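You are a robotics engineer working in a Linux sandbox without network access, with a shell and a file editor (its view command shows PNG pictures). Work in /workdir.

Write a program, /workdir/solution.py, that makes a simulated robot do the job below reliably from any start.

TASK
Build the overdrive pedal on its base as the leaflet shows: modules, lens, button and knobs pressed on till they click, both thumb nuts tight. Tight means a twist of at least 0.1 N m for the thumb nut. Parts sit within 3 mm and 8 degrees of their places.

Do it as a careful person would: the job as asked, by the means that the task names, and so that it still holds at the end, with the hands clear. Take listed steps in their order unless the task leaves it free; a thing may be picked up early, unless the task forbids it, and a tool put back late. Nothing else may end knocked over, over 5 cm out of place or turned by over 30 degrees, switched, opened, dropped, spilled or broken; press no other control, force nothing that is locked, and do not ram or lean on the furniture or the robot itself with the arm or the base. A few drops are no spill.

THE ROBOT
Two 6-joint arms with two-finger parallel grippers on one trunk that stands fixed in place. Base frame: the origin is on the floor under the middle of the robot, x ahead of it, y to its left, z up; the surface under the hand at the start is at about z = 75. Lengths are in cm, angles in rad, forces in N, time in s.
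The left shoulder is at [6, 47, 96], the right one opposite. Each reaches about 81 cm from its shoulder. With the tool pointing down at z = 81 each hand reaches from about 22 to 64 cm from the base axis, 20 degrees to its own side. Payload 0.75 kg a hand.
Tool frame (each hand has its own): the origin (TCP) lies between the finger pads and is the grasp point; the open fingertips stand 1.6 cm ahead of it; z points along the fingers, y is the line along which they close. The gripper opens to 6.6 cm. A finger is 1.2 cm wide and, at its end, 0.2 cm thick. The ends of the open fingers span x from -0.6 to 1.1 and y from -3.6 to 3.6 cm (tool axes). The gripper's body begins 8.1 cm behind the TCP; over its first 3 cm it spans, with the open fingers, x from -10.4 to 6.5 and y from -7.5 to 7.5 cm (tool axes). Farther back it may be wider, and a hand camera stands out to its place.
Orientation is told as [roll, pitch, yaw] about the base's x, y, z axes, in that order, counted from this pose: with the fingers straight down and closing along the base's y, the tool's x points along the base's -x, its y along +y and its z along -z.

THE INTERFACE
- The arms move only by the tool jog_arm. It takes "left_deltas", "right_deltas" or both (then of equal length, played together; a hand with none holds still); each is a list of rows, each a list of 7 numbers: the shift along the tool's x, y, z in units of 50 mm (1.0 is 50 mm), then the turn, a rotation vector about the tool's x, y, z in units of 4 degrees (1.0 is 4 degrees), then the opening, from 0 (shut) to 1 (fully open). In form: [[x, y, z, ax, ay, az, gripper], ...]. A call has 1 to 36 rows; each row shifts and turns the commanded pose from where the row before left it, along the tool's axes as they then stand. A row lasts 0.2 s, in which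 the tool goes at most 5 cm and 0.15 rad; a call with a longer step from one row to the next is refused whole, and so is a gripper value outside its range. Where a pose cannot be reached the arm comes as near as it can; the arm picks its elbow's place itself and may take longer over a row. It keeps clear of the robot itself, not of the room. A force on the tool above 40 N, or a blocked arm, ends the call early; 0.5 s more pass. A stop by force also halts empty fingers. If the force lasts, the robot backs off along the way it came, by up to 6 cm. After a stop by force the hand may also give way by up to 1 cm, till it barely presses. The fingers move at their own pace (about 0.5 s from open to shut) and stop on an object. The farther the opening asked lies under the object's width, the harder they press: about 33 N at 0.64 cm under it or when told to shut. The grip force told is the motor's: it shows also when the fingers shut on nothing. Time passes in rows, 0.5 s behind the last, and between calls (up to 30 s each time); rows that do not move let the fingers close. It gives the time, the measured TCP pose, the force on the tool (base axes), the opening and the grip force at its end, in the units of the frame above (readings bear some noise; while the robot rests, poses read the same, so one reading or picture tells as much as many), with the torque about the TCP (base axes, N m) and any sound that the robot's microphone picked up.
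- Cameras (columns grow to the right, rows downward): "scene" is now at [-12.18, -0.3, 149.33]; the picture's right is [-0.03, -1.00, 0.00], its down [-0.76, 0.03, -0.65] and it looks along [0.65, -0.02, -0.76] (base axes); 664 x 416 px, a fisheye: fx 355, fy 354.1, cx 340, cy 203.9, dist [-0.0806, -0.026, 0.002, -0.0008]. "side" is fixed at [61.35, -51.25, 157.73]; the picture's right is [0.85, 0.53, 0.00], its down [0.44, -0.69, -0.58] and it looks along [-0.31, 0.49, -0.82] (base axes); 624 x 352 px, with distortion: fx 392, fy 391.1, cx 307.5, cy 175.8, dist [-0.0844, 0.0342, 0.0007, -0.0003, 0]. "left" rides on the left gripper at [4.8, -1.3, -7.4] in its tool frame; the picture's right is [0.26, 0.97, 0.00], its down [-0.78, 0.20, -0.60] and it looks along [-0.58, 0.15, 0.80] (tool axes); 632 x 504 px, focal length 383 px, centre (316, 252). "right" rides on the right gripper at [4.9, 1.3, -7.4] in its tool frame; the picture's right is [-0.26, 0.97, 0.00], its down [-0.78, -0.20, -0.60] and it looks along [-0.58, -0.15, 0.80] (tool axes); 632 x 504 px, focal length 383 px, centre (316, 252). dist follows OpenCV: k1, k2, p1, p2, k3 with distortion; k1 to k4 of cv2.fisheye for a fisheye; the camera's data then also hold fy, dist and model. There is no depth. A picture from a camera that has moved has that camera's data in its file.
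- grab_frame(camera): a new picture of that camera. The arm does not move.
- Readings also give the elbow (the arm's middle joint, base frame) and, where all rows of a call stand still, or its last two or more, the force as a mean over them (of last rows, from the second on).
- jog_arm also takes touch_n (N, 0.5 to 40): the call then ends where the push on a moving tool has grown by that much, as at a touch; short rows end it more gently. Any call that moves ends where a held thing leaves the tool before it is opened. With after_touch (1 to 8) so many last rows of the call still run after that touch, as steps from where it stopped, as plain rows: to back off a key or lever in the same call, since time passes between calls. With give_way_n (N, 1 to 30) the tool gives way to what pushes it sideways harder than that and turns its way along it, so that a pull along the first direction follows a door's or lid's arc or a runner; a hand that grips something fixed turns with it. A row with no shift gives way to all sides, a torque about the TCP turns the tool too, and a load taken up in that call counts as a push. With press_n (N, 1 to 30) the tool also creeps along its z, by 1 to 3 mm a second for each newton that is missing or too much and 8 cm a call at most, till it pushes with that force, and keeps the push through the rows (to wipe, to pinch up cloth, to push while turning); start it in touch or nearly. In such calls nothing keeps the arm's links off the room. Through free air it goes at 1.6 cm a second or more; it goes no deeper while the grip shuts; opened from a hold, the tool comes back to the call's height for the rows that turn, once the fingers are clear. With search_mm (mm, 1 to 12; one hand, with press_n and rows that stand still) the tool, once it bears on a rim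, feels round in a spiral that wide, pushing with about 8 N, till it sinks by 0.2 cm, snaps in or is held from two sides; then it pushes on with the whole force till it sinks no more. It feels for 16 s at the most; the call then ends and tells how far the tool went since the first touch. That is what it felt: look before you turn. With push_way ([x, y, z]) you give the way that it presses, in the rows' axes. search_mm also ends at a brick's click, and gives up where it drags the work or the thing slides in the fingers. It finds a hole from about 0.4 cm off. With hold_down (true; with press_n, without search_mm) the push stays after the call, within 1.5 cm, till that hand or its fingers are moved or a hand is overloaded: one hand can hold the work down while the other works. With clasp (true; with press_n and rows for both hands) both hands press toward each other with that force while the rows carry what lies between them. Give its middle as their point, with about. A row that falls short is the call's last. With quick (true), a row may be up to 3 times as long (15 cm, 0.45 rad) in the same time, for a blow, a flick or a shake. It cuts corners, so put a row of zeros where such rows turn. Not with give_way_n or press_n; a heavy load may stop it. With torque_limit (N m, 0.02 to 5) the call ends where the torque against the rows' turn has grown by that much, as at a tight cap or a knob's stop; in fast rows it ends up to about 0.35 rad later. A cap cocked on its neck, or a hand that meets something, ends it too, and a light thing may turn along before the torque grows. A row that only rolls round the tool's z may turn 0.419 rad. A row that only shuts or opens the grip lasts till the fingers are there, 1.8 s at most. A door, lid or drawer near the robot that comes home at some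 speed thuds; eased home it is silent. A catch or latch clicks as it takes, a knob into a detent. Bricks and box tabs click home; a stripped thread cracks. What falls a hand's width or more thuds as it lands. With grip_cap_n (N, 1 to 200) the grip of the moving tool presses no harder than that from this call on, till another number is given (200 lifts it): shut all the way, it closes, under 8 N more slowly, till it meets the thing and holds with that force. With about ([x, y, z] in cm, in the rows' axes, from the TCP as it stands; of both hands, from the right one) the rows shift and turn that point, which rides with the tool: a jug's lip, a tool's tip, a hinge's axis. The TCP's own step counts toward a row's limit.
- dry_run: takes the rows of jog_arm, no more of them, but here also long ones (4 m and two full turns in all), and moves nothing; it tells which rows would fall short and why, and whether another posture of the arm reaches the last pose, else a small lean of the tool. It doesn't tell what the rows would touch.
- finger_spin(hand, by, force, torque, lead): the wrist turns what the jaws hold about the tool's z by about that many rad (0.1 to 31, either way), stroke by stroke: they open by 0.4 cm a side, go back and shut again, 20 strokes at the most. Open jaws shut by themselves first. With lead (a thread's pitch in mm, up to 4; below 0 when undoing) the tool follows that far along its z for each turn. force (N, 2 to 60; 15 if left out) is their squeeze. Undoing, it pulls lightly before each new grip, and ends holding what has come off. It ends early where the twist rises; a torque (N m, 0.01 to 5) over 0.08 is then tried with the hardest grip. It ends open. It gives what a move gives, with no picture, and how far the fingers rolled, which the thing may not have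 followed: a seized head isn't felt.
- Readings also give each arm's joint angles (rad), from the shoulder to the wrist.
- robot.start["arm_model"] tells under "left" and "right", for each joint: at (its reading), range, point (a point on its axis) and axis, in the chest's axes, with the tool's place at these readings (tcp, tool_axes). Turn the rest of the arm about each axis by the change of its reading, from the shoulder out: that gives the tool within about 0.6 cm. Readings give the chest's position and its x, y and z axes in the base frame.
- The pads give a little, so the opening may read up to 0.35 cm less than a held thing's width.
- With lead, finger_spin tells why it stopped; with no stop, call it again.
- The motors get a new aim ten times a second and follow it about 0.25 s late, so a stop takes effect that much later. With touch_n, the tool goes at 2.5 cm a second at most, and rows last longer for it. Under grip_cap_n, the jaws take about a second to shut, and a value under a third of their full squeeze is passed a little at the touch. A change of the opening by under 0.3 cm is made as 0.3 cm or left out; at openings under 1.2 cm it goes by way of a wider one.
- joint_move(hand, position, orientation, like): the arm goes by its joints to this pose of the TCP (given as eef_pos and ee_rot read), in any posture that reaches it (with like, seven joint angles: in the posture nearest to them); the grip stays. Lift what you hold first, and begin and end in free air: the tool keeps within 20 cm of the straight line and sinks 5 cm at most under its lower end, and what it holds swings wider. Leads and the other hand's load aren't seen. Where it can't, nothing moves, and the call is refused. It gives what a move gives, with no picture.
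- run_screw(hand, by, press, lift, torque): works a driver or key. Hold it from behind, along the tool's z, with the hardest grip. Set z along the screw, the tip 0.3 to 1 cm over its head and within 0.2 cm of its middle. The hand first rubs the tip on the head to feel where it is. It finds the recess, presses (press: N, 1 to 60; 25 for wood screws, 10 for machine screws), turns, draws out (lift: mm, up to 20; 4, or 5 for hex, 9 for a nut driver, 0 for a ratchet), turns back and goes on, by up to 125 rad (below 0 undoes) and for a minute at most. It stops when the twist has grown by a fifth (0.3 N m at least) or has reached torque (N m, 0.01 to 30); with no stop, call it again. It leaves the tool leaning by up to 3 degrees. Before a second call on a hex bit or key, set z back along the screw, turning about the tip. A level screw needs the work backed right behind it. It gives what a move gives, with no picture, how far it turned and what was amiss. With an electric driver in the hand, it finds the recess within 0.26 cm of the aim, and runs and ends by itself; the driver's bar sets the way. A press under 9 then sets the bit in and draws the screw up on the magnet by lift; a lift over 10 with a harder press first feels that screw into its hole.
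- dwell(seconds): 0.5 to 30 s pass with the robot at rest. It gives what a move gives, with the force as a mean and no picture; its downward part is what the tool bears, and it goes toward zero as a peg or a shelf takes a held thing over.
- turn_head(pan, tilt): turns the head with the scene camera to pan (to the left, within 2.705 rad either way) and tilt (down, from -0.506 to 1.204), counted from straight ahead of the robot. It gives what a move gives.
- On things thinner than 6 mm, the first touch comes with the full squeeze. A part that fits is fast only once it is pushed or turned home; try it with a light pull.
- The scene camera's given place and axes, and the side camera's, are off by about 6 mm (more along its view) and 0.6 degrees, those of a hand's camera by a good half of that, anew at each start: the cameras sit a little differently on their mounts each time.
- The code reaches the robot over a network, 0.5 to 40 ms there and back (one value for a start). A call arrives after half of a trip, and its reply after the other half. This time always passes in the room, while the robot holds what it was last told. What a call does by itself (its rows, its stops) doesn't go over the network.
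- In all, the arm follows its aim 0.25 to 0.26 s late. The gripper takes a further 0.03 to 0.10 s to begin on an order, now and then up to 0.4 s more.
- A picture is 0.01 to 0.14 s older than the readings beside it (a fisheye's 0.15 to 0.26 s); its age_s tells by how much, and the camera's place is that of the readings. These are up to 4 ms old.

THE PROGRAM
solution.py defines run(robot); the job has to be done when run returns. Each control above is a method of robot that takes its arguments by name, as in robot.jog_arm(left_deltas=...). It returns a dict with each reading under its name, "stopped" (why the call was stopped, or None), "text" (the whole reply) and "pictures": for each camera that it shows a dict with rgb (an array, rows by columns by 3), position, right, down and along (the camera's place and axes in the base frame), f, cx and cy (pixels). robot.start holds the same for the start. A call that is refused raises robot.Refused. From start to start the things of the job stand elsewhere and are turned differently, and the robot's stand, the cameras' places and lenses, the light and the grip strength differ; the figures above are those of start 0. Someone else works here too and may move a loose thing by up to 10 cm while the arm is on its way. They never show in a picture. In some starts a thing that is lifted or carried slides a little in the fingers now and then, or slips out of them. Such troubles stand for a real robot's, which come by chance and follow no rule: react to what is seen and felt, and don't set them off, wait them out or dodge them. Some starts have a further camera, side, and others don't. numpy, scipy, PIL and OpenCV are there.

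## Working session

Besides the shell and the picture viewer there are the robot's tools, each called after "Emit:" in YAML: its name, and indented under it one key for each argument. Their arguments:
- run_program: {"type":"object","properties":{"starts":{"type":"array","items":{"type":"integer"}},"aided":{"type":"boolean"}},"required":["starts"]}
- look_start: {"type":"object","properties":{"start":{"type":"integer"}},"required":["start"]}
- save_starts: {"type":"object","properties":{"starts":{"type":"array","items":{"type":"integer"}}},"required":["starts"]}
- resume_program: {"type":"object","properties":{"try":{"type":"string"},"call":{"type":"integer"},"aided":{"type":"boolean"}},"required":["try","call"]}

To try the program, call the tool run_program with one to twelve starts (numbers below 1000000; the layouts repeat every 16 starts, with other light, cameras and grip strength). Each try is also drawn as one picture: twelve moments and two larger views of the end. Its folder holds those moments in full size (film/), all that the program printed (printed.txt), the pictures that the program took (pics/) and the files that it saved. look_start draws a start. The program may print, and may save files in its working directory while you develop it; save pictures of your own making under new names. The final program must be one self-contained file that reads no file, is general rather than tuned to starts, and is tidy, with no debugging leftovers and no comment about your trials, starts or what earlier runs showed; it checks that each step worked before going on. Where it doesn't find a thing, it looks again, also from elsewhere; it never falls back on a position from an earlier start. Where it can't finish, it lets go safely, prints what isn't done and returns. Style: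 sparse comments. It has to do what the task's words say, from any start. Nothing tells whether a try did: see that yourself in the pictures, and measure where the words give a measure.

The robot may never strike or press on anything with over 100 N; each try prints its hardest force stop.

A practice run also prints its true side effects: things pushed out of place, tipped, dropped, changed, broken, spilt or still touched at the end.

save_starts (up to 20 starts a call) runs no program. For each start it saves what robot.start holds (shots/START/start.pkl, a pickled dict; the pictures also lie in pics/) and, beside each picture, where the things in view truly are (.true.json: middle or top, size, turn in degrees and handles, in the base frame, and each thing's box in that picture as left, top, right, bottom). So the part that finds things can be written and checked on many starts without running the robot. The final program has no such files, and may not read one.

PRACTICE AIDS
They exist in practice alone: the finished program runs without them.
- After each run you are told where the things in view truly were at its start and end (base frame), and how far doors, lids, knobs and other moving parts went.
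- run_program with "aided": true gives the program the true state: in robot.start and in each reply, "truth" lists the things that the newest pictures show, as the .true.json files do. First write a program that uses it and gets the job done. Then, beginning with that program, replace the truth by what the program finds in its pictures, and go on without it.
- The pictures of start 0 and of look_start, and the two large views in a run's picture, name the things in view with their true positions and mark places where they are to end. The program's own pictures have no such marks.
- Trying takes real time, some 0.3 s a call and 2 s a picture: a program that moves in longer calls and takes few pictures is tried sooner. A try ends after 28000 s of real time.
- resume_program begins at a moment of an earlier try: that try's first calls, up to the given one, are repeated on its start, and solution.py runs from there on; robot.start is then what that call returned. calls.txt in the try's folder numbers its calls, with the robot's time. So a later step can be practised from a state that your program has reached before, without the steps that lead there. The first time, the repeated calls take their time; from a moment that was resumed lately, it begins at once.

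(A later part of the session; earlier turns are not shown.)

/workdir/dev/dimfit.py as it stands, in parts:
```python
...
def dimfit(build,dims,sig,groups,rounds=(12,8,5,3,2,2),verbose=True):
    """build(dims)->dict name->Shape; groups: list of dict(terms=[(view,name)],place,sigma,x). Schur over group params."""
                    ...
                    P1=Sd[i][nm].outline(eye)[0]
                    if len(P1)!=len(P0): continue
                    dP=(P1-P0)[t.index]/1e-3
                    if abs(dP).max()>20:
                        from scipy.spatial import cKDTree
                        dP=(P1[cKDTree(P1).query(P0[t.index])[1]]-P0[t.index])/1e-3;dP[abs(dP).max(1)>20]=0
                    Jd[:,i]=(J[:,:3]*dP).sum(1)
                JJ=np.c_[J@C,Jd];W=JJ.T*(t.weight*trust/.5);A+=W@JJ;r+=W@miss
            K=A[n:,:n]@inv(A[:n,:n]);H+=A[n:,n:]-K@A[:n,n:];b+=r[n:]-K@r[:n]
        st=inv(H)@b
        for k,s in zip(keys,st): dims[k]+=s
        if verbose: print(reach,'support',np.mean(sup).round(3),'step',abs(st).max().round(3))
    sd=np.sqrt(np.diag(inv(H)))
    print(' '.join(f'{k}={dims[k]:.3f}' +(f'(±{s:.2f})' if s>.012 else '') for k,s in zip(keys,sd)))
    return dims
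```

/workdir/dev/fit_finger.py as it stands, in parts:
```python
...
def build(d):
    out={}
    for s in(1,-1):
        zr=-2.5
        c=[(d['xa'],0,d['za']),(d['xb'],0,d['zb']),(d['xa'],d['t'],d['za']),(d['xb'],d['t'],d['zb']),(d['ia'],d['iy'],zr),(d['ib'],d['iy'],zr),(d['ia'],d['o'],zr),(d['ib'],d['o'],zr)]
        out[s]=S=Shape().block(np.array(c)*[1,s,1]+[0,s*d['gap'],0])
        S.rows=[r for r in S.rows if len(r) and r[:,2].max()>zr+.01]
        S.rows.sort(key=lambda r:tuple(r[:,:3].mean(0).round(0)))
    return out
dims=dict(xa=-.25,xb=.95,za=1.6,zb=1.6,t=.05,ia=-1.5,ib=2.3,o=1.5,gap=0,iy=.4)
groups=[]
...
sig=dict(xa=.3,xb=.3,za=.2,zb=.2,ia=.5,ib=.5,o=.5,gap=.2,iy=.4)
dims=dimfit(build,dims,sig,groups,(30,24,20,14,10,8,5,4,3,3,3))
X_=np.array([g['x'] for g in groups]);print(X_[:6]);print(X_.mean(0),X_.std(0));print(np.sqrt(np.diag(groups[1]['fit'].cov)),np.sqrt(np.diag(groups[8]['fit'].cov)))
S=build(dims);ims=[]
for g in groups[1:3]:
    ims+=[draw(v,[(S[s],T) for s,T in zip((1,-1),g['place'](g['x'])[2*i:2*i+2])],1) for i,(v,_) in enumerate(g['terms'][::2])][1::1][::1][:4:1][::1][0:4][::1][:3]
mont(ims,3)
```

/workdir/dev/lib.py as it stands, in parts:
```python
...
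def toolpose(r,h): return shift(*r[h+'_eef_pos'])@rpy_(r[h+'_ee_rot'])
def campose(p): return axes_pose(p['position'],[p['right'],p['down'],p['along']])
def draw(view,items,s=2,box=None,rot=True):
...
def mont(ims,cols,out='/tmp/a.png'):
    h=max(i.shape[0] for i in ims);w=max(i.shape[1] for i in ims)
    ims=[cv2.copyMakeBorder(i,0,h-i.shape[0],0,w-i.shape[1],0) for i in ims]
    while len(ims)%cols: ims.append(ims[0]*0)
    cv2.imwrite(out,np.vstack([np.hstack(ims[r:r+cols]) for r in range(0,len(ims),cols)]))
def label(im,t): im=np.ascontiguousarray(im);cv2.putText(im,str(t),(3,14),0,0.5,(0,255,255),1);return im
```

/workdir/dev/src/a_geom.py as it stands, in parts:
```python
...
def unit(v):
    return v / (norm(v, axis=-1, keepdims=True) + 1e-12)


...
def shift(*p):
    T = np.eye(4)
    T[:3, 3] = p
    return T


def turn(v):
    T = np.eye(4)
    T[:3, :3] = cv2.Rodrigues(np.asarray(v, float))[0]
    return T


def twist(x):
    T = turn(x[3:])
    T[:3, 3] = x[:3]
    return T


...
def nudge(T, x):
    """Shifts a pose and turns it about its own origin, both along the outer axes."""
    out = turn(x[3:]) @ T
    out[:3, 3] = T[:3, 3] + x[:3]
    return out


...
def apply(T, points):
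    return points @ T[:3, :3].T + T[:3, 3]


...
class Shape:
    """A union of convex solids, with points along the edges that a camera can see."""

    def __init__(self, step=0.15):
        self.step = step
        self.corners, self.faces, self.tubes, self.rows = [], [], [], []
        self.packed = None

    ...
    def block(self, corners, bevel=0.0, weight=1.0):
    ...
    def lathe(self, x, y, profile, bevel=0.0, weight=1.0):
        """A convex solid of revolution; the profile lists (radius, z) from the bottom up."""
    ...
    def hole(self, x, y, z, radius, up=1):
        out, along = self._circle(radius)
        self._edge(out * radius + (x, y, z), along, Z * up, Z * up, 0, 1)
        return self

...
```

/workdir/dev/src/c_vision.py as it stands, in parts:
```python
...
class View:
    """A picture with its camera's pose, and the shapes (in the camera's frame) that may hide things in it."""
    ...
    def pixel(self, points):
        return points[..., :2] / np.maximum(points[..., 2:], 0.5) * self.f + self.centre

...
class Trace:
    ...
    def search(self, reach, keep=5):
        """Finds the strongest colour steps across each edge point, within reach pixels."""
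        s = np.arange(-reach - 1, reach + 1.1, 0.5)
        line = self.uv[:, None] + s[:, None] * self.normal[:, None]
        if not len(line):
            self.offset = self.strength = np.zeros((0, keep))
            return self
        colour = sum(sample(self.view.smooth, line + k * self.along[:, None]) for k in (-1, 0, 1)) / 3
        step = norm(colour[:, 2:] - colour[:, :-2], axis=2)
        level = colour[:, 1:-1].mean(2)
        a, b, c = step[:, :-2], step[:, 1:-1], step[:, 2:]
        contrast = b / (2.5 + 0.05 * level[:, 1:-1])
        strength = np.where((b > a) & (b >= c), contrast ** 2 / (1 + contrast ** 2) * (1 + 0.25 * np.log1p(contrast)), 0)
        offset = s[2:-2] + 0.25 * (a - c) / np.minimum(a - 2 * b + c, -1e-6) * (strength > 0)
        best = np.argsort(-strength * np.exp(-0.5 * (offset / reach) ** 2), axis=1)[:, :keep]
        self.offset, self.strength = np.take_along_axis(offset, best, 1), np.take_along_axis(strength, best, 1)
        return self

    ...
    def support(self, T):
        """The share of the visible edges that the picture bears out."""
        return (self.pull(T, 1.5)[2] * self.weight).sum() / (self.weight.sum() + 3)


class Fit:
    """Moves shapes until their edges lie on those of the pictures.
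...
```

View /tmp/a.png

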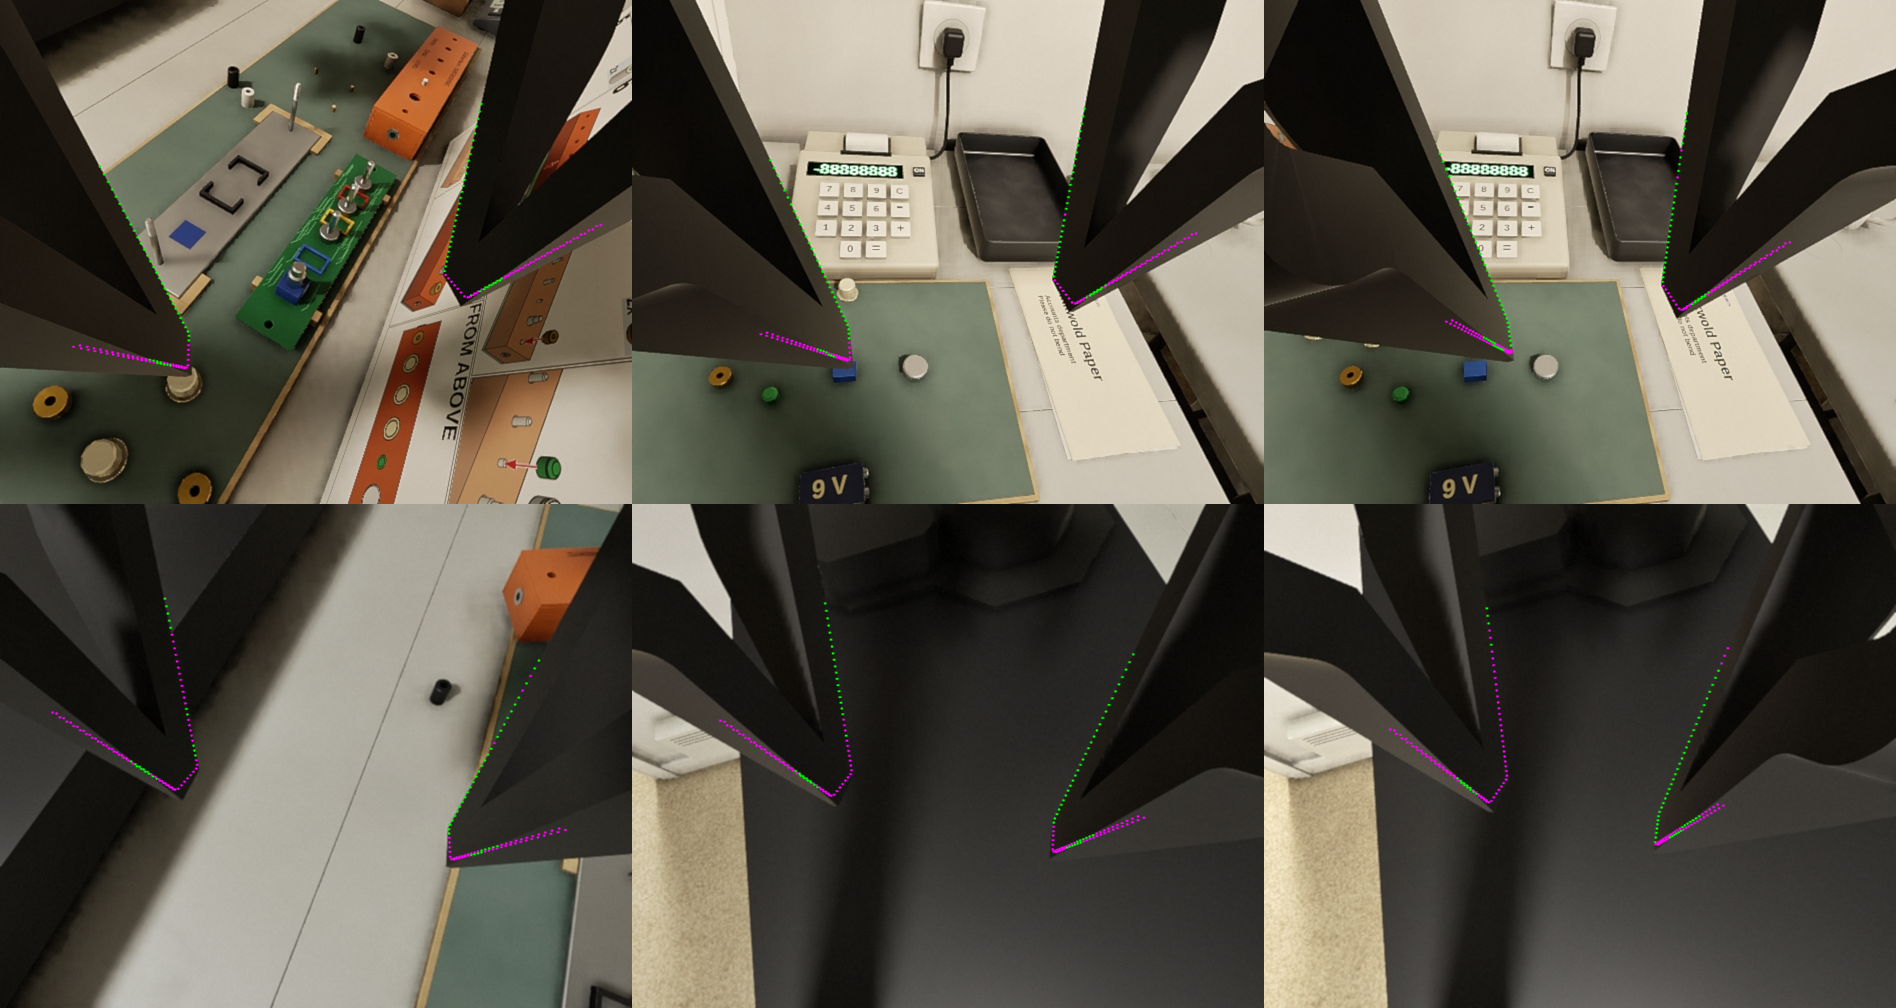

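```bash
cd /workdir && cat > /tmp/z.py <<'E'
import sys;sys.path.insert(0,'dev')
from lib import *
from scipy.optimize import least_squares
st,log=pickle.load(open('runs/004_start0/log.pkl','rb'))
M=inv(toolpose(log[66][3],'right'))@campose(log[66][4]['pictures']['right']);v=View(log[66][4]['pictures']['right'],None)
# w, side, tipb, tipa, on outer, on inner-a, on crease
D=[(6.59,1,(192,374),(190,335),(0,367),(0,-2),(0,263)),(6.59,-1,(461,304),(445,275),(632,188),(506,0),None),(5.3,1,(219,366),(217,326),(0,360),(33,0),None),(5.3,-1,(436,311),(421,280),(632,172),(468,0),None),(3.95,1,(247,360),(244,320),(0,330),(72,0),None),(3.95,-1,(413,319),(399,285),(566,200),(433,0),None)]
def res(z):
    xa,xb,za,zb,ia,iy,ob,o,ib,g=z[:10];C=inv(nudge(M,z[10:]));r=[]
    for w,s,b,a,on,oi,oc in D:
        pr=lambda x,y,zz:np.array([631,503])-v.pixel(apply(C,np.array([x,s*(y+w/2+g),zz])))
        def ln(p,q,u):
            d=unit(q-p);u=np.array(u)-p;return d[0]*u[1]-d[1]*u[0]
        B,A=pr(xb,0,zb),pr(xa,0,za);r+=[*(B-b),*(A-a),ln(B,pr(ob,o,-2.5),on)/2,ln(A,pr(ia,iy,-2.5),oi)/2]
        if oc: r+=[ln(B,pr(ib,iy,-2.5),oc)/2]
    return np.r_[r,z[10:13]/.3,z[13:]/.007,(za-zb)/.03,g/.1]
o=least_squares(res,[-.25,.95,1.6,1.6,-1.5,.4,2.3,1.5,2.3,0,0,0,0,0,0,0]);print(o.x,o.fun.round(1))
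E
python /tmp/z.py
```

```text
[  0.295   1.285   1.332   1.338  -1.958   0.855 -22.043  69.402   1.293   0.086   0.      0.19   -0.     -0.002   0.      0.004] [-0.  -0.2 -1.1 -0.4 -4.1  4.9 -0.  -0.1  1.4 -1.6 -1.1  2.   5.   1.4  0.6 -1.4  2.2 -5.4 -0.8  1.8  0.3  0.4 -0.9 -1.  -0.3  2.4 -0.8 -1.   1.7  4.8 -3.5  0.  -1.4 -1.1 -0.3 -4.8 -3.1  0.   0.6 -0.  -0.2  0.   0.5
 -0.2  0.9]
```

```bash
cd /workdir && cat > /tmp/z.py <<'E'
import sys;sys.path.insert(0,'dev')
from lib import *
st,log=pickle.load(open('runs/004_start0/log.pkl','rb'))
ims=[]
for i in [66,67,68,69,70,71]:
    p=log[i][4]['pictures']['right'];im=cv2.rotate(p['rgb'],cv2.ROTATE_180).astype(int)
    m=((im.max(2)<95)&(im[...,0]>=im[...,1]-2)).astype(np.uint8);m=cv2.morphologyEx(m,cv2.MORPH_OPEN,np.ones((2,2)))
    print(i,log[i][3]['right_grip_width'])
    for c in cv2.findContours(m,cv2.RETR_EXTERNAL,cv2.CHAIN_APPROX_NONE)[0]:
        if len(c)>500: print('   ',[tuple(map(int,q)) for q in cv2.approxPolyDP(c,2,True)[:,0]][:26])
    g=(255*(im[...,::-1]/255.)**0.55).astype(np.uint8);ims.append(label(g,i))
mont(ims,3)
E
python /tmp/z.py
```

```text
66 5.3
    [(315, 29), (312, 32), (313, 42), (310, 38), (308, 43), (311, 52), (306, 52), (310, 69), (314, 69), (316, 73), (314, 137), (310, 150), (299, 159), (306, 158), (313, 151), (316, 152), (325, 204), (328, 208), (329, 226), (337, 248), (353, 262), (423, 262), (422, 281), (438, 311), (487, 288), (598, 502)]
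    [(0, 0), (0, 171), (3, 174), (0, 176), (0, 350), (143, 365), (220, 368), (217, 328), (159, 206), (162, 182), (159, 182), (161, 184), (156, 193), (150, 187), (63, 0)]
67 4.0
    [(313, 29), (307, 41), (306, 52), (309, 68), (315, 70), (313, 136), (309, 150), (298, 159), (304, 158), (311, 151), (315, 153), (329, 229), (340, 253), (353, 262), (400, 262), (399, 287), (413, 317), (421, 316), (482, 282), (597, 503), (631, 503), (631, 468), (510, 268), (631, 199), (631, 169), (598, 172)]
    [(0, 0), (0, 110), (33, 149), (28, 150), (17, 144), (0, 124), (0, 331), (97, 344), (115, 344), (115, 348), (102, 347), (104, 349), (127, 347), (210, 359), (249, 361), (243, 319), (113, 0)]
68 2.59
    [(313, 28), (306, 39), (310, 52), (305, 52), (308, 69), (314, 71), (313, 133), (309, 149), (298, 159), (314, 151), (333, 243), (340, 253), (352, 261), (376, 263), (373, 293), (386, 324), (392, 324), (479, 274), (597, 502), (631, 503), (631, 467), (506, 260), (514, 252), (595, 207), (631, 183), (631, 174)]
    [(0, 0), (0, 313), (30, 306), (53, 312), (63, 321), (59, 314), (99, 321), (99, 325), (108, 322), (118, 324), (122, 328), (127, 326), (265, 352), (273, 357), (279, 354), (278, 342), (276, 340), (276, 345), (273, 342), (272, 315), (224, 178), (226, 176), (222, 173), (218, 158), (216, 168), (195, 110)]
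69 2.0
    [(313, 28), (307, 44), (311, 42), (310, 51), (305, 51), (306, 57), (315, 65), (313, 134), (310, 147), (298, 159), (311, 150), (314, 151), (329, 229), (337, 248), (345, 257), (364, 262), (362, 296), (374, 327), (385, 324), (476, 269), (598, 503), (631, 503), (631, 466), (503, 255), (631, 177), (585, 180)]
    [(0, 0), (0, 315), (61, 300), (279, 350), (292, 350), (272, 311), (274, 306), (270, 298), (269, 283), (273, 285), (265, 263), (264, 250), (261, 248), (252, 211), (246, 203), (240, 185), (243, 183), (239, 181), (237, 173), (236, 182), (231, 173), (231, 169), (235, 167), (181, 0), (134, 0), (133, 7)]
70 1.3
    [(368, 0), (359, 133), (326, 132), (322, 139), (314, 139), (312, 116), (309, 145), (302, 154), (296, 156), (300, 158), (310, 149), (313, 151), (329, 233), (343, 255), (320, 157), (320, 147), (323, 143), (345, 256), (351, 261), (349, 299), (361, 331), (473, 265), (596, 502), (631, 503), (631, 470), (581, 391)]
    [(202, 0), (215, 68), (227, 110), (246, 146), (281, 253), (259, 174), (255, 173), (255, 160), (209, 0)]
    [(0, 0), (0, 316), (100, 294), (105, 299), (136, 303), (305, 347), (307, 343), (276, 257), (274, 239), (272, 242), (268, 234), (268, 221), (264, 218), (266, 226), (262, 230), (259, 217), (256, 216), (258, 214), (253, 205), (250, 187), (245, 178), (247, 188), (244, 188), (237, 168), (238, 161), (235, 161)]
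71 0.0
    [(0, 0), (0, 171), (5, 175), (16, 196), (0, 199), (0, 231), (35, 229), (51, 250), (6, 253), (0, 251), (0, 266), (49, 265), (58, 263), (57, 257), (73, 273), (53, 276), (48, 279), (49, 281), (87, 283), (21, 286), (90, 285), (96, 288), (101, 294), (100, 297), (105, 300), (134, 289)]
```

View /tmp/a.png

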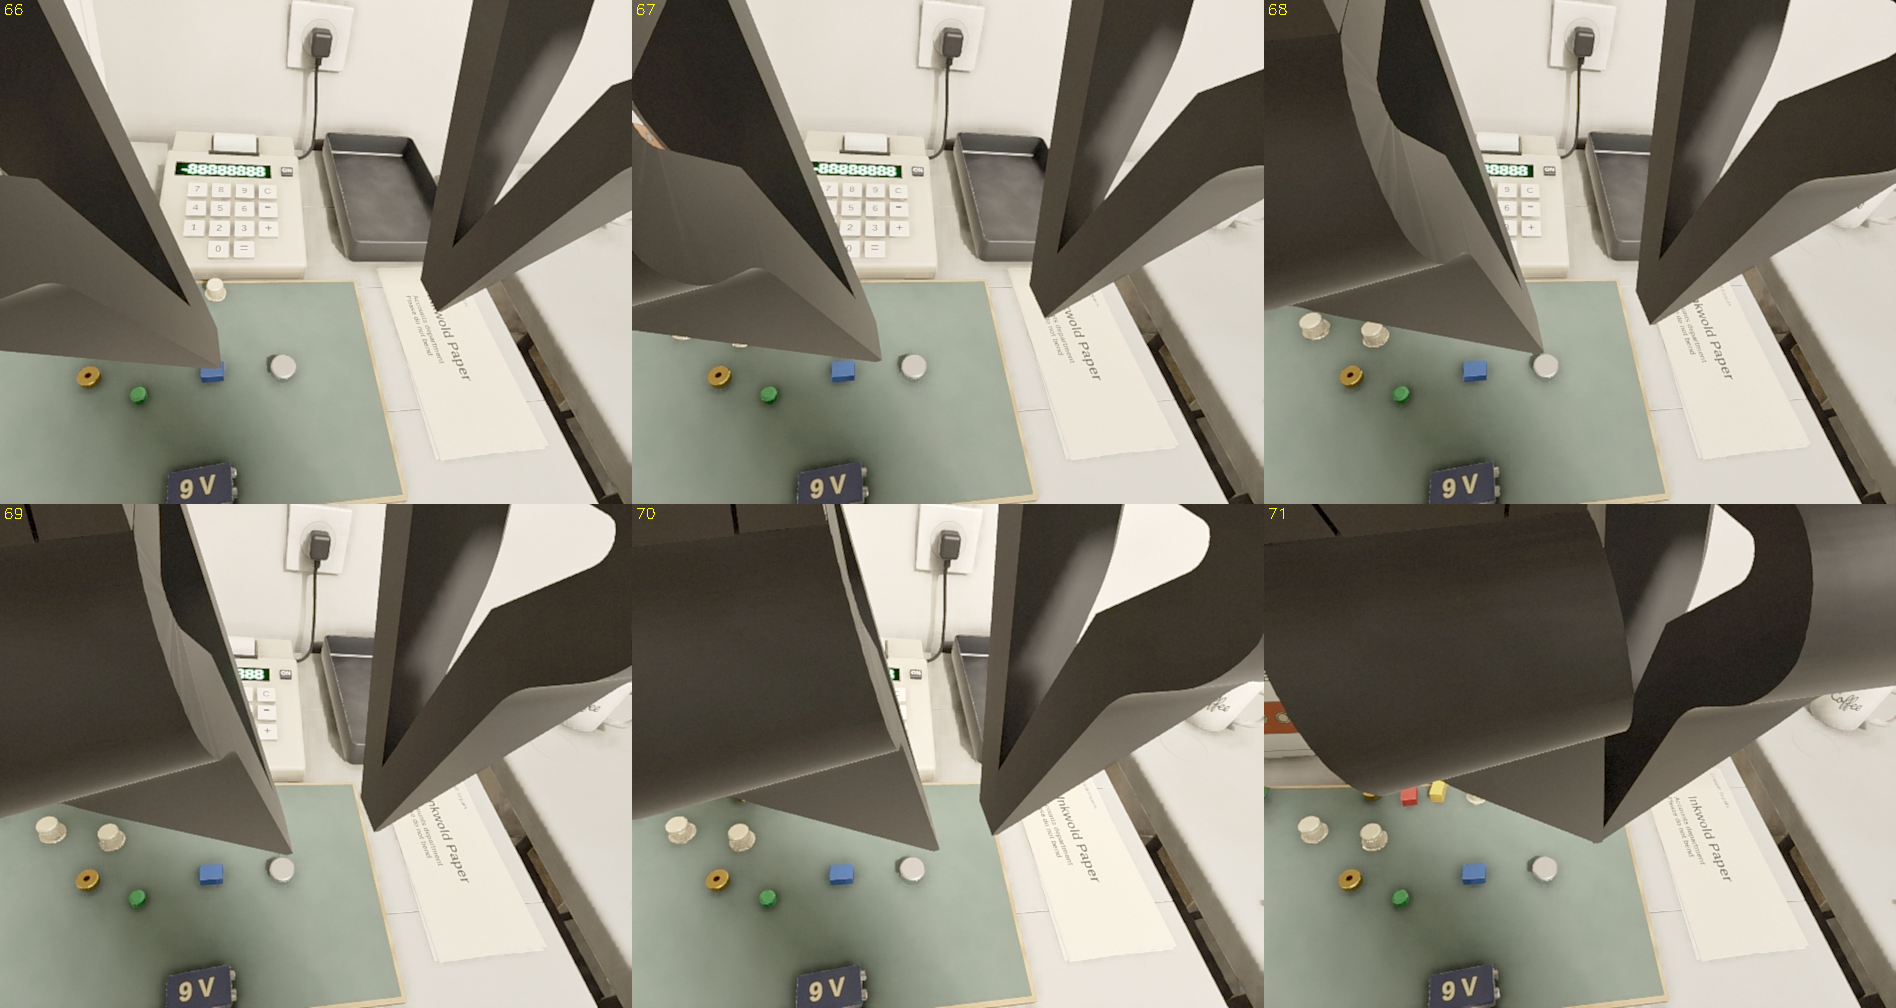

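```bash
cd /workdir && python - <<'E'
s=open('/tmp/z.py').read()
open('/tmp/z.py','w').write('''import sys;sys.path.insert(0,'dev')
from lib import *
from scipy.optimize import least_squares
st,log=pickle.load(open('runs/004_start0/log.pkl','rb'))
M=inv(toolpose(log[66][3],'right'))@campose(log[66][4]['pictures']['right']);v=View(log[66][4]['pictures']['right'],None)
D=[(5.3,1,(220,368),(217,328),(0,350),(63,0),(60,284)),(5.3,-1,(436,311),(422,281),(632,215),(473,0),(632,168)),(3.97,1,(249,361),(243,319),(0,331),(113,0),(132,269)),(3.97,-1,(412,317),(398,287),(631,199),(442,0),(585,175)),
(2.59,1,(279,354),(272,313),(30,306),(158,0),(207,256)),(2.59,-1,(386,324),(373,293),(631,183),(406,0),(535,183)),(1.3,1,(306,346),None,(100,294),(205,0),(270,242)),(1.3,-1,(361,331),(349,299),(590,195),(368,0),(485,192))]
def res(z):
    xa,xb,za,zb,ia,iy,ob,o,ib,g=z[:10];C=inv(nudge(M,z[10:]));r=[]
    for w,s,b,a,on,oi,oc in D:
        pr=lambda x,y,zz:np.array([631,503])-v.pixel(apply(C,np.array([x,s*(y+w/2+g),zz])))
        def ln(p,q,u):
            d=unit(q-p);u=np.array(u)-p;return d[0]*u[1]-d[1]*u[0]
        B,A=pr(xb,0,zb),pr(xa,0,za);r+=[*(B-b),*(A-a if a else (0,0)),ln(B,pr(ob,o,-2.5),on)/2,ln(A,pr(ia,iy,-2.5),oi)/2,ln(B,pr(ib,iy,-2.5),oc)/2]
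    return np.r_[r,z[10:13]/.3,z[13:]/.007,(za-zb)/.03,g/.1,(zb-1.6)/.1]
o=least_squares(res,[-.25,.95,1.6,1.6,-1.5,.4,2.3,1.5,2.3,0,0,0,0,0,0,0]);print(o.x,o.fun[:56].round(1).reshape(-1,7))
''')
E
python /tmp/z.py
```

```text
[ 0.367  1.343  1.554  1.562 -1.118  0.413  2.173  1.824  2.122  0.034 -0.     0.146  0.337 -0.002  0.    -0.001] [[ 0.7 -1.3 -1.   0.4 -0.   1.4 -0.7]
 [ 1.3  1.5 -0.9 -0.8  1.7 -0.7  0.7]
 [ 0.7 -1.5  0.4  3.  -0.8  0.9 -0.7]
 [ 0.5  1.7 -0.5 -1.2 -0.5  0.8 -0.2]
 [ 0.1 -1.9 -0.9  2.4  0.7 -1.7  0.3]
 [ 0.2  1.3 -0.4 -1.4 -1.3  1.1 -0.7]
 [-0.1 -0.6  0.   0.  -0.3 -0.8  1. ]
 [ 0.1  0.6 -0.3 -1.8  0.2 -0.  -0.9]]
```

```bash
cd /workdir && python - <<'E'
import re
p='dev/src/a_geom.py';s=open(p).read()
s=s.replace("""    def __init__(self, step=0.15):
        self.step = step
""","""    def __init__(self, step=0.15, like=None):
        self.step, self.like = step, like
""")
open(p,'w').write(s)
p='dev/src/c_vision.py';s=open(p).read()
s=s.replace("""        offset = s[2:-2]""","""        if self.shape.like:
            like = np.pad(self.shape.like(colour, self.view), ((0, 0), (2, 2)), "edge")
            strength *= np.where(self.rim[:, None], np.clip(0.3 + 1.5 * (like[:, :-8] - like[:, 8:]), 0.1, 1), 0.7)
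        offset = s[2:-2]""")
open(p,'w').write(s)
p='dev/fit_finger.py';s=open(p).read()
s=s.replace("Shape().block","Shape(like=lambda c,v:-np.log(c.mean(-1)+10)).block").replace("(d['ia'],d['o'],zr),(d['ib'],d['o'],zr)","(d['ia'],d['o'],zr),(d['ib'],d['o'],zr)")
s=s.replace("dims=dict(xa=-.25,xb=.95,za=1.6,zb=1.6,t=.05,ia=-1.5,ib=2.3,o=1.5,gap=0,iy=.4)","dims=dict(xa=.3,xb=1.28,za=1.5,zb=1.5,t=.05,ia=-1.18,ib=2.1,o=1.82,gap=0.03,iy=.41)")
s=s.replace("dims=dimfit(build,dims,sig,groups,(30,24,20,14,10,8,5,4,3,3,3))","""S=build(dims)
for g in groups: g['x']=Fit([(v,S[n]) for v,n in g['terms']],g['place'],g['sigma'],(40,30,20,12,6)).x
sig['t']=.03
dims=dimfit(build,dims,sig,groups,(8,6,5,4,3,3,3,3))""").replace("groups[1:3]","groups[1:2]")
open(p,'w').write(s)
E
time python dev/fit_finger.py
```

```text
8 support 0.627 step 0.235
6 support 0.257 step 0.446
5 support 0.312 step 0.358
4 support 0.311 step 0.32
3 support 0.303 step 0.252
3 support 0.306 step 0.189
3 support 0.311 step 0.149
3 support 0.322 step 0.119
xa=-0.381(±0.05) xb=0.529(±0.05) za=-0.073(±0.05) zb=-0.256(±0.05) ia=-1.243(±0.05) ib=0.957(±0.05) o=1.073(±0.02) gap=0.106 iy=0.234 t=0.102
[[ 0.062  0.315 -0.371  0.003 -0.002 -0.002]
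 [-0.312  0.182  0.124  0.003 -0.001  0.007]
 [ 0.055  0.238  0.493  0.006  0.006  0.012]
 [ 0.014  0.442 -0.258 -0.001  0.001  0.018]
 [ 0.244  0.265  0.13   0.002 -0.001 -0.005]
 [-0.265  0.12   0.079 -0.001 -0.003 -0.001]]
[0.075 0.049 0.347 0.    0.001 0.001] [0.233 0.186 0.406 0.003 0.002 0.004]
[0.019 0.017 0.02  0.002 0.003 0.002] [0.03  0.056 0.037 0.004 0.005 0.005]
real	0m4.426s
user	0m4.319s
sys	0m0.281s
```

View /tmp/a.png

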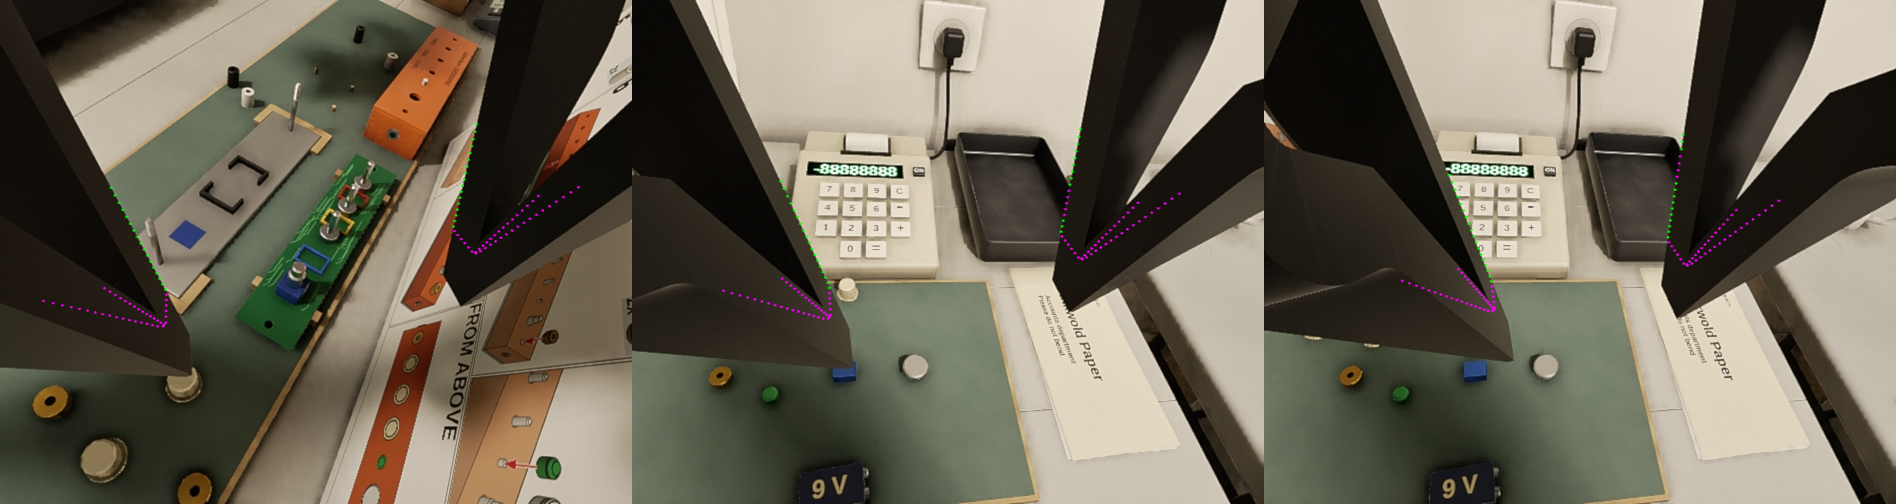

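```bash
cd /workdir && python - <<'E'
p='dev/dimfit.py';s=open(p).read()
s=s.replace("b+=r[n:]-K@r[:n]","b+=r[n:]-K@r[:n];g['K']=K")
s=s.replace("        for k,s in zip(keys,st)","        for g in groups: g['x']=g['x']-g['K'].T@st\n        for k,s in zip(keys,st)")
open(p,'w').write(s)
E
time python dev/fit_finger.py
```

```text
8 support 0.627 step 0.235
6 support 0.694 step 0.313
5 support 0.704 step 0.024
4 support 0.707 step 0.007
3 support 0.709 step 0.013
3 support 0.709 step 0.006
3 support 0.709 step 0.001
3 support 0.709 step 0.0
xa=0.066(±0.05) xb=1.065(±0.05) za=1.141(±0.05) zb=1.148(±0.05) ia=-1.170(±0.05) ib=1.805(±0.05) o=1.727(±0.02) gap=0.008 iy=0.324 t=0.161
[[ 0.111  0.354 -0.42   0.007 -0.002  0.   ]
 [-0.25   0.106 -0.011 -0.004 -0.004  0.002]
 [ 0.005  0.136 -0.065  0.007  0.004 -0.001]
 [ 0.043  0.281 -0.616 -0.011  0.004  0.003]
 [-0.285 -0.203  0.939 -0.005 -0.001 -0.033]
 [-0.223  0.141  0.02  -0.003 -0.005  0.003]]
[ 0.015 -0.014  0.046 -0.002  0.001 -0.005] [0.226 0.191 0.474 0.006 0.004 0.017]
[0.005 0.009 0.006 0.001 0.001 0.001] [0.012 0.024 0.012 0.002 0.002 0.001]
real	0m4.808s
user	0m4.721s
sys	0m0.285s
```

View /tmp/a.png

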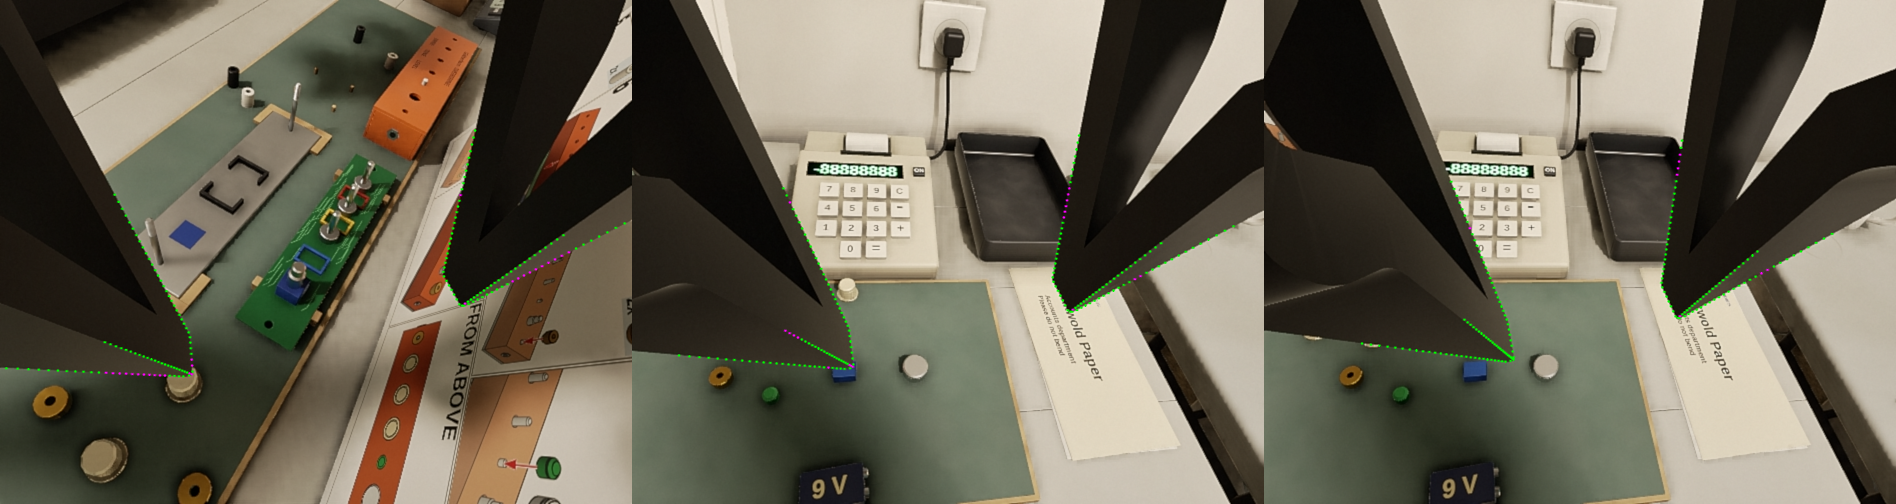

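```bash
cd /workdir && cat >> dev/fit_finger.py <<'E'
for g in groups:
    T=inv(g['place'](g['x']*0)[0]);print(np.round(T[:3,:3].T@g['x'][:3],2),np.round(g['x'][3:]/DEG,1),np.round(np.mean(g['fit'].support),2),end=' | ')
E
python dev/fit_finger.py | tail -1; python -c "
import pickle
st=pickle.load(open('shots/0/start.pkl','rb'));print(st['text'])
st,log=pickle.load(open('runs/005_start0/log.pkl','rb'))
for l in log: print(l[1] if isinstance(l[1],str) else '',l[3][l[0]+'_eef_pos'],l[3][l[0]+'_wrist_force'],l[3][l[0]+'_grip_width'])
" | cut -c1-150 | tail -40
```

```text
[ 0.37  0.24 -0.35] [ 0.4 -0.1  0. ] 0.79 | [0.17 0.18 0.12] [-0.2 -0.2  0.1] 0.79 | [ 0.13  0.06 -0.03] [ 0.4  0.2 -0. ] 0.44 | [ 0.26  0.28 -0.56] [-0.6  0.2  0.2] 0.83 | [-0.27 -0.38  0.89] [-0.3 -0.1 -1.9] 0.63 | [0.19 0.13 0.12] [-0.2 -0.3  0.2] 0.67 | [-0.15  0.27  0.11] [ 0.5 -0.1  0.1] 0.84 | [-0.22  0.04 -0.49] [-0.1 -0.3  0.1] 0.73 | [ 0.17 -0.02 -0.08] [ 0.3  0.3 -0.2] 0.75 | [-0.06  0.05  0.16] [-0.7  0.  -0.9] 0.69 | [-0.2  -0.54  0.41] [-0.2  0.  -2. ] 0.65 | [-0.28 -0.35 -0.23] [-0.4 -0.3 -1.4] 0.67 | [ 0.13  0.34 -0.58] [ 0.   0.4 -0. ] 0.8 | [ 0.14  0.26 -0.23] [-0.2 -0.2 -0.3] 0.75 | [-0.22 -0.16  0.62] [-0.5 -0.1 -1.7] 0.63 | [ 0.25 -0.32  0.36] [0.1 0.3 2.1] 0.53 | [-0.17 -0.38  0.51] [-0.5  0.3 -1.9] 0.63 | [-0.64 -0.07 -0.21] [-0.4 -0.1 -1.1] 0.72 | [ 0.18  0.21 -0.09] [0.4 0.5 0.1] 0.86 | [ 0.01 -0.08 -0.1 ] [-0.4  0.2  0.2] 0.81 | [0.08 0.39 0.01] [-0.2 -0.1 -0.3] 0.81 | [-0.15  0.05 -0.19] [-0.5 -0.2 -0.9] 0.72 | [-0.07  0.18 -0.23] [ 0.  -0.1  0.3] 0.88 | [-0.08 -0.1  -0.46] [0.2 0.2 0.2] 0.81 | [-0.31 -0.02  0.07] [ 0.5  0.1 -0.1] 0.76 | [-0.11 -0.07  0.61] [-0.4 -0.2 -1.1] 0.64 | [ 0.03  0.45 -0.24] [-0.2  0.1  0.2] 0.89 | [ 0.16 -0.42  0.85] [0.2 0.2 0.8] 0.53 | [-0.14 -0.21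  0.33] [ 0.3 -0.6  0.4] 0.82 | [-0.17 -0.19 -0.03] [-0.5 -0.1 -1.2] 0.71 | [ 0.06 -0.26  0.83] [-0.1  0.4 -1.8] 0.62 | [ 0.22 -0.77  0.91] [0.1 0.3 2.3] 0.54 | [ 0.12  0.11 -0.68] [-0.2  0.  -0. ] 0.8 | [-0.36 -0.23 -0.23] [-0.1 -0.  -1.2] 0.68 | [-0.02 -0.02 -0.59] [0.2 0.  0.2] 0.26 | [-0.1  -0.01 -0.24] [-0.2  0.3 -0.1] 0.78 | clock: 0.0
left_eef_pos: [34.17, 9.11, 104.17]
left_ee_rot: [0.018, 0.012, -0.004]
left_wrist_force: [-0.4, 0.1, 0.1]
left_ft_torque: [0.0, -0.01, -0.02]
left_grip_width: 6.59
left_grasp_force: 0.1
left_joint angles: [0.932, 0.426, 0.0, 1.035, 0.0, 1.703, 0.927]
left_elbow: [16.59, 32.7, 120.9]
right_eef_pos: [36.54, -20.27, 103.85]
right_ee_rot: [-0.014, 0.016, 0.002]
right_wrist_force: [0.1, -0.2, -0.4]
right_ft_torque: [0.02, 0.01, -0.01]
right_grip_width: 6.59
right_grasp_force: 0.0
right_joint angles: [0.719, 0.173, 0.0, 1.421, 0.0, 1.569, 0.716]
right_elbow: [14.31, -39.7, 124.5]
chest position: [0.02, -0.0, 95.99]
chest axes: [[1.0, -0.0004, 0.0], [0.0004, 1.0, 0.0], [0.0, 0.0, 1.0]]
head pan, tilt: [-0.035, 0.867]Traceback (most recent call last):
  File "<string>", line 4, in <module>
    st,log=pickle.load(open('runs/005_start0/log.pkl','rb'))
    ^^^^^^
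ValueError: too many values to unpack (expected 2)
```

```bash
cd /workdir
cat > dev/fit_big.py <<'E'
from dimfit import *
def build(d):
    B=Shape(0.25);g=lambda k:d[k]
    B.box((-d['L'],d['L']),(-d['W'],d['W']),(-d['T'],0),d['bv'])
    for s in(1,-1):
        B.box(sorted((s*d['w0'],s*d['w1'])),(-d['w3'],d['w3']),(-d['T'],d['wh']),.02)
        for t in(1,-1):
            B.box(sorted((s*d['w4'],s*d['w0'])),sorted((t*d['w2'],t*d['w3'])),(-d['T'],d['wh']),.02)
            B.box(sorted((d['hx']+s*d['h4'],d['hx']+s*d['h0'])),sorted((t*d['h2'],t*d['h3'])),(0,d['hh']),.03)
        B.box(sorted((d['hx']+s*d['h0'],d['hx']+s*d['h1'])),(-d['h3'],d['h3']),(0,d['hh']),.03)
        B.lathe(s*d['px'],0,[(d['pr'],0),(d['pr'],d['ph']-.1),(d['pr']-.08,d['ph'])])
    B.box((d['b0'],d['b1']),(-d['bw'],d['bw']),(0,.01))
    C=Shape(0.25)
    C.box((-d['cL'],d['cL']),(-d['cW'],d['cW']),(0,d['cT']),.02);t=d['cT']
    for s in(1,-1): C.hole(s*d['chx'],0,t,d['chr'])
    for k in('p1','p2','p3'):
        C.lathe(d[k],0,[(d['potr'],t),(d['potr'],d['poth'])],.04).lathe(d[k],0,[(d['shr'],d['poth']),(d['shr'],d['shh']-.08),(d['shr']-.07,d['shh'])])
    for k in('s1','s2','s3'):
        for s in(1,-1):
            C.box(sorted((d[k]+s*d['f0'],d[k]+s*d['f1'])),(-d['f3'],d['f3']),(t,d['fh']),.02)
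            C.box((d[k]-d['f0'],d[k]+d['f0']),sorted((s*d['f2'],s*d['f3'])),(t,d['fh']),.02)
    C.box((d['sw']-d['swx'],d['sw']+d['swx']),(-d['swy'],d['swy']),(t,d['swh']),.04).lathe(d['sw'],0,[(d['bar'],d['swh']),(d['bar'],d['bah'])],.05).lathe(d['sw'],0,[(d['plr'],d['bah']),(d['plr'],d['plh']-.08),(d['plr']-.07,d['plh'])])
    for s in(1,-1): C.box((s*d['rx']-d['rw'],s*d['rx']+d['rw']),(-d['rl'],d['rl']),(-d['rh'],0),.03)
    return dict(base=B,board=C)
dims=dict(L=11,W=2.9,T=.4,bv=.06,w0=11.03,w1=11.83,w2=2.93,w3=3.73,w4=8.53,wh=0,hx=0,h0=2.45,h1=2.75,h2=1.35,h3=1.65,h4=1.2,hh=.5,px=9.5,pr=.25,ph=5.7,b0=5.4,b1=7.4,bw=1,
 cL=10.3,cW=2.3,cT=.16,chx=9.5,chr=.3,p1=-6.5,p2=-3.1,p3=.4,potr=.75,poth=.9,shr=.3,shh=3.7,s1=-4.8,s2=-1.4,s3=3.2,f0=.65,f1=.85,f2=1.05,f3=1.25,fh=.42,sw=6.4,swx=.8,swy=.8,swh=1.4,bar=.55,bah=2.9,plr=.4,plh=3.8,rx=6.8,rw=.4,rl=2.8,rh=1.0,zoom=1.)
if os.path.exists('dev/big.pkl'): dims.update(pickle.load(open('dev/big.pkl','rb')))
FING={s:Shape().block(np.array([(x,y,z) for x,y,z in[(0,0,1.6),(1.1,0,1.6),(0,.2,1.6),(1.1,.2,1.6),(-2.4,.6,-5.5),(2.8,.6,-5.5),(-2.4,3.3,-5.5),(2.8,3.3,-5.5)]])*[1,s,1]) for s in(1,-1)}
def mkview(l):
    h=l[0];p=l[4]['pictures'][h];M=inv(campose(p))@toolpose(l[3],h);w=l[3][h+'_grip_width']
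    return View(p,None,[(FING[s],M@shift(0,s*w/2,0),.35) for s in(1,-1)])
if __name__=='__main__':
    groups=[]
    for run in('runs/004_start0','runs/004_start2'):
        st,log=pickle.load(open(run+'/log.pkl','rb'));out=pickle.load(open(run+'/ba.pkl','rb'))[0]
        c=[t for t in st['truth'] if 'board' in t['name']][0]['centre'];Tb=shift(c[0]-9.3,c[1],76.3)@turn(-Z*90*DEG);Tc=shift(c[0],c[1],76.9)@turn(-Z*90*DEG)
        for i,p,R,nn,ng in out:
            if nn<20: continue
            v=mkview(log[i]);C=shift(*p);C[:3,:3]=R
            def place(x,C=C,Tb=Tb,Tc=Tc):
                W=inv(C)@Tb@twist(x[:6])@inv(Tb);return [W@Tb,W@nudge(Tc,np.r_[x[6:9],0,0,x[9]])]
            g=dict(terms=[(v,'base'),(v,'board')],place=place,sigma=[.3]*3+[.02]*3+[.05,.05,.05,.002],i=i);groups.append(g)
    S=build(dims)
    for g in groups: F=Fit([(v,S[n]) for v,n in g['terms']],g['place'],g['sigma'],(10,6,4));g['x']=F.x;g['q']=F.support[0]*(F.seen[0]>60)
    print(len(groups),np.round([g['q'] for g in groups],2));groups=[g for g in groups if g['q']>.4]
    sig={k:.15 for k in dims};sig['zoom']=.01;sig['px']=.001;sig['bv']=.02;sig['hx']=.02
    dims=dimfit(build,dims,sig,groups,(6,5,4,3,3,2,2));pickle.dump(dims,open('dev/big.pkl','wb'));print(np.median([g['x'][6:] for g in groups],0))
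    S=build(dims);gs=sorted(groups,key=lambda g:-sum(g['fit'].seen))[:2]
    mont([draw(g['terms'][0][0],[(S[n],T) for (v,n),T in zip(g['terms'],g['fit'].poses)],1.5) for g in gs],2)
E
time python dev/fit_big.py
```

```text
96 [0.72 0.71 0.65 0.74 0.77 0.78 0.69 0.79 0.77 0.75 0.73 0.71 0.76 0.71 0.72 0.77 0.75 0.75 0.73 0.71 0.78 0.74 0.76 0.75 0.75 0.68 0.53 0.73 0.72 0.72 0.77 0.7  0.78 0.76 0.68 0.71 0.7  0.75 0.67 0.72 0.69 0.66 0.67
 0.69 0.76 0.71 0.69 0.64 0.68 0.74 0.75 0.7  0.7  0.62 0.78 0.69 0.58 0.62 0.64 0.57 0.68 0.57 0.64 0.73 0.64 0.68 0.75 0.67 0.71 0.66 0.75 0.64 0.69 0.65 0.67 0.68 0.68 0.74 0.77 0.76 0.64 0.62 0.67 0.7  0.7  0.69
 0.71 0.75 0.65 0.74 0.66 0.72 0.71 0.7  0.66 0.62]
6 support 0.685 step 0.07
5 support 0.748 step 0.055
4 support 0.777 step 0.062
3 support 0.79 step 0.037
3 support 0.804 step 0.07
2 support 0.793 step 0.028
2 support 0.808 step 0.048
L=10.972 W=2.881 T=0.179 bv=0.129 w0=10.975 w1=11.859 w2=2.842 w3=3.758 w4=8.507 wh=-0.106 hx=0.000 h0=2.511 h1=2.785 h2=1.396 h3=1.665 h4=1.224 hh=0.566 px=9.501 pr=0.245 ph=5.693 b0=5.410 b1=7.399 bw=0.999 cL=10.287 cW=2.279 cT=0.119 chx=9.501 chr=0.274 p1=-6.404 p2=-3.007 p3=0.394 potr=0.750(±0.15) poth=0.917 shr=0.273 shh=3.616 s1=-4.711 s2=-1.303 s3=3.200 f0=0.647 f1=0.830 f2=1.056 f3=1.221 fh=0.460 sw=6.398 swx=0.895 swy=0.880 swh=1.492 bar=0.563 bah=2.955 plr=0.431 plh=3.722 rx=6.996 rw=0.392 rl=2.776 rh=1.041 zoom=0.999
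[-0.016 -0.005 -0.025 -0.   ]
real	1m35.761s
user	2m56.507s
sys	0m0.540s
```

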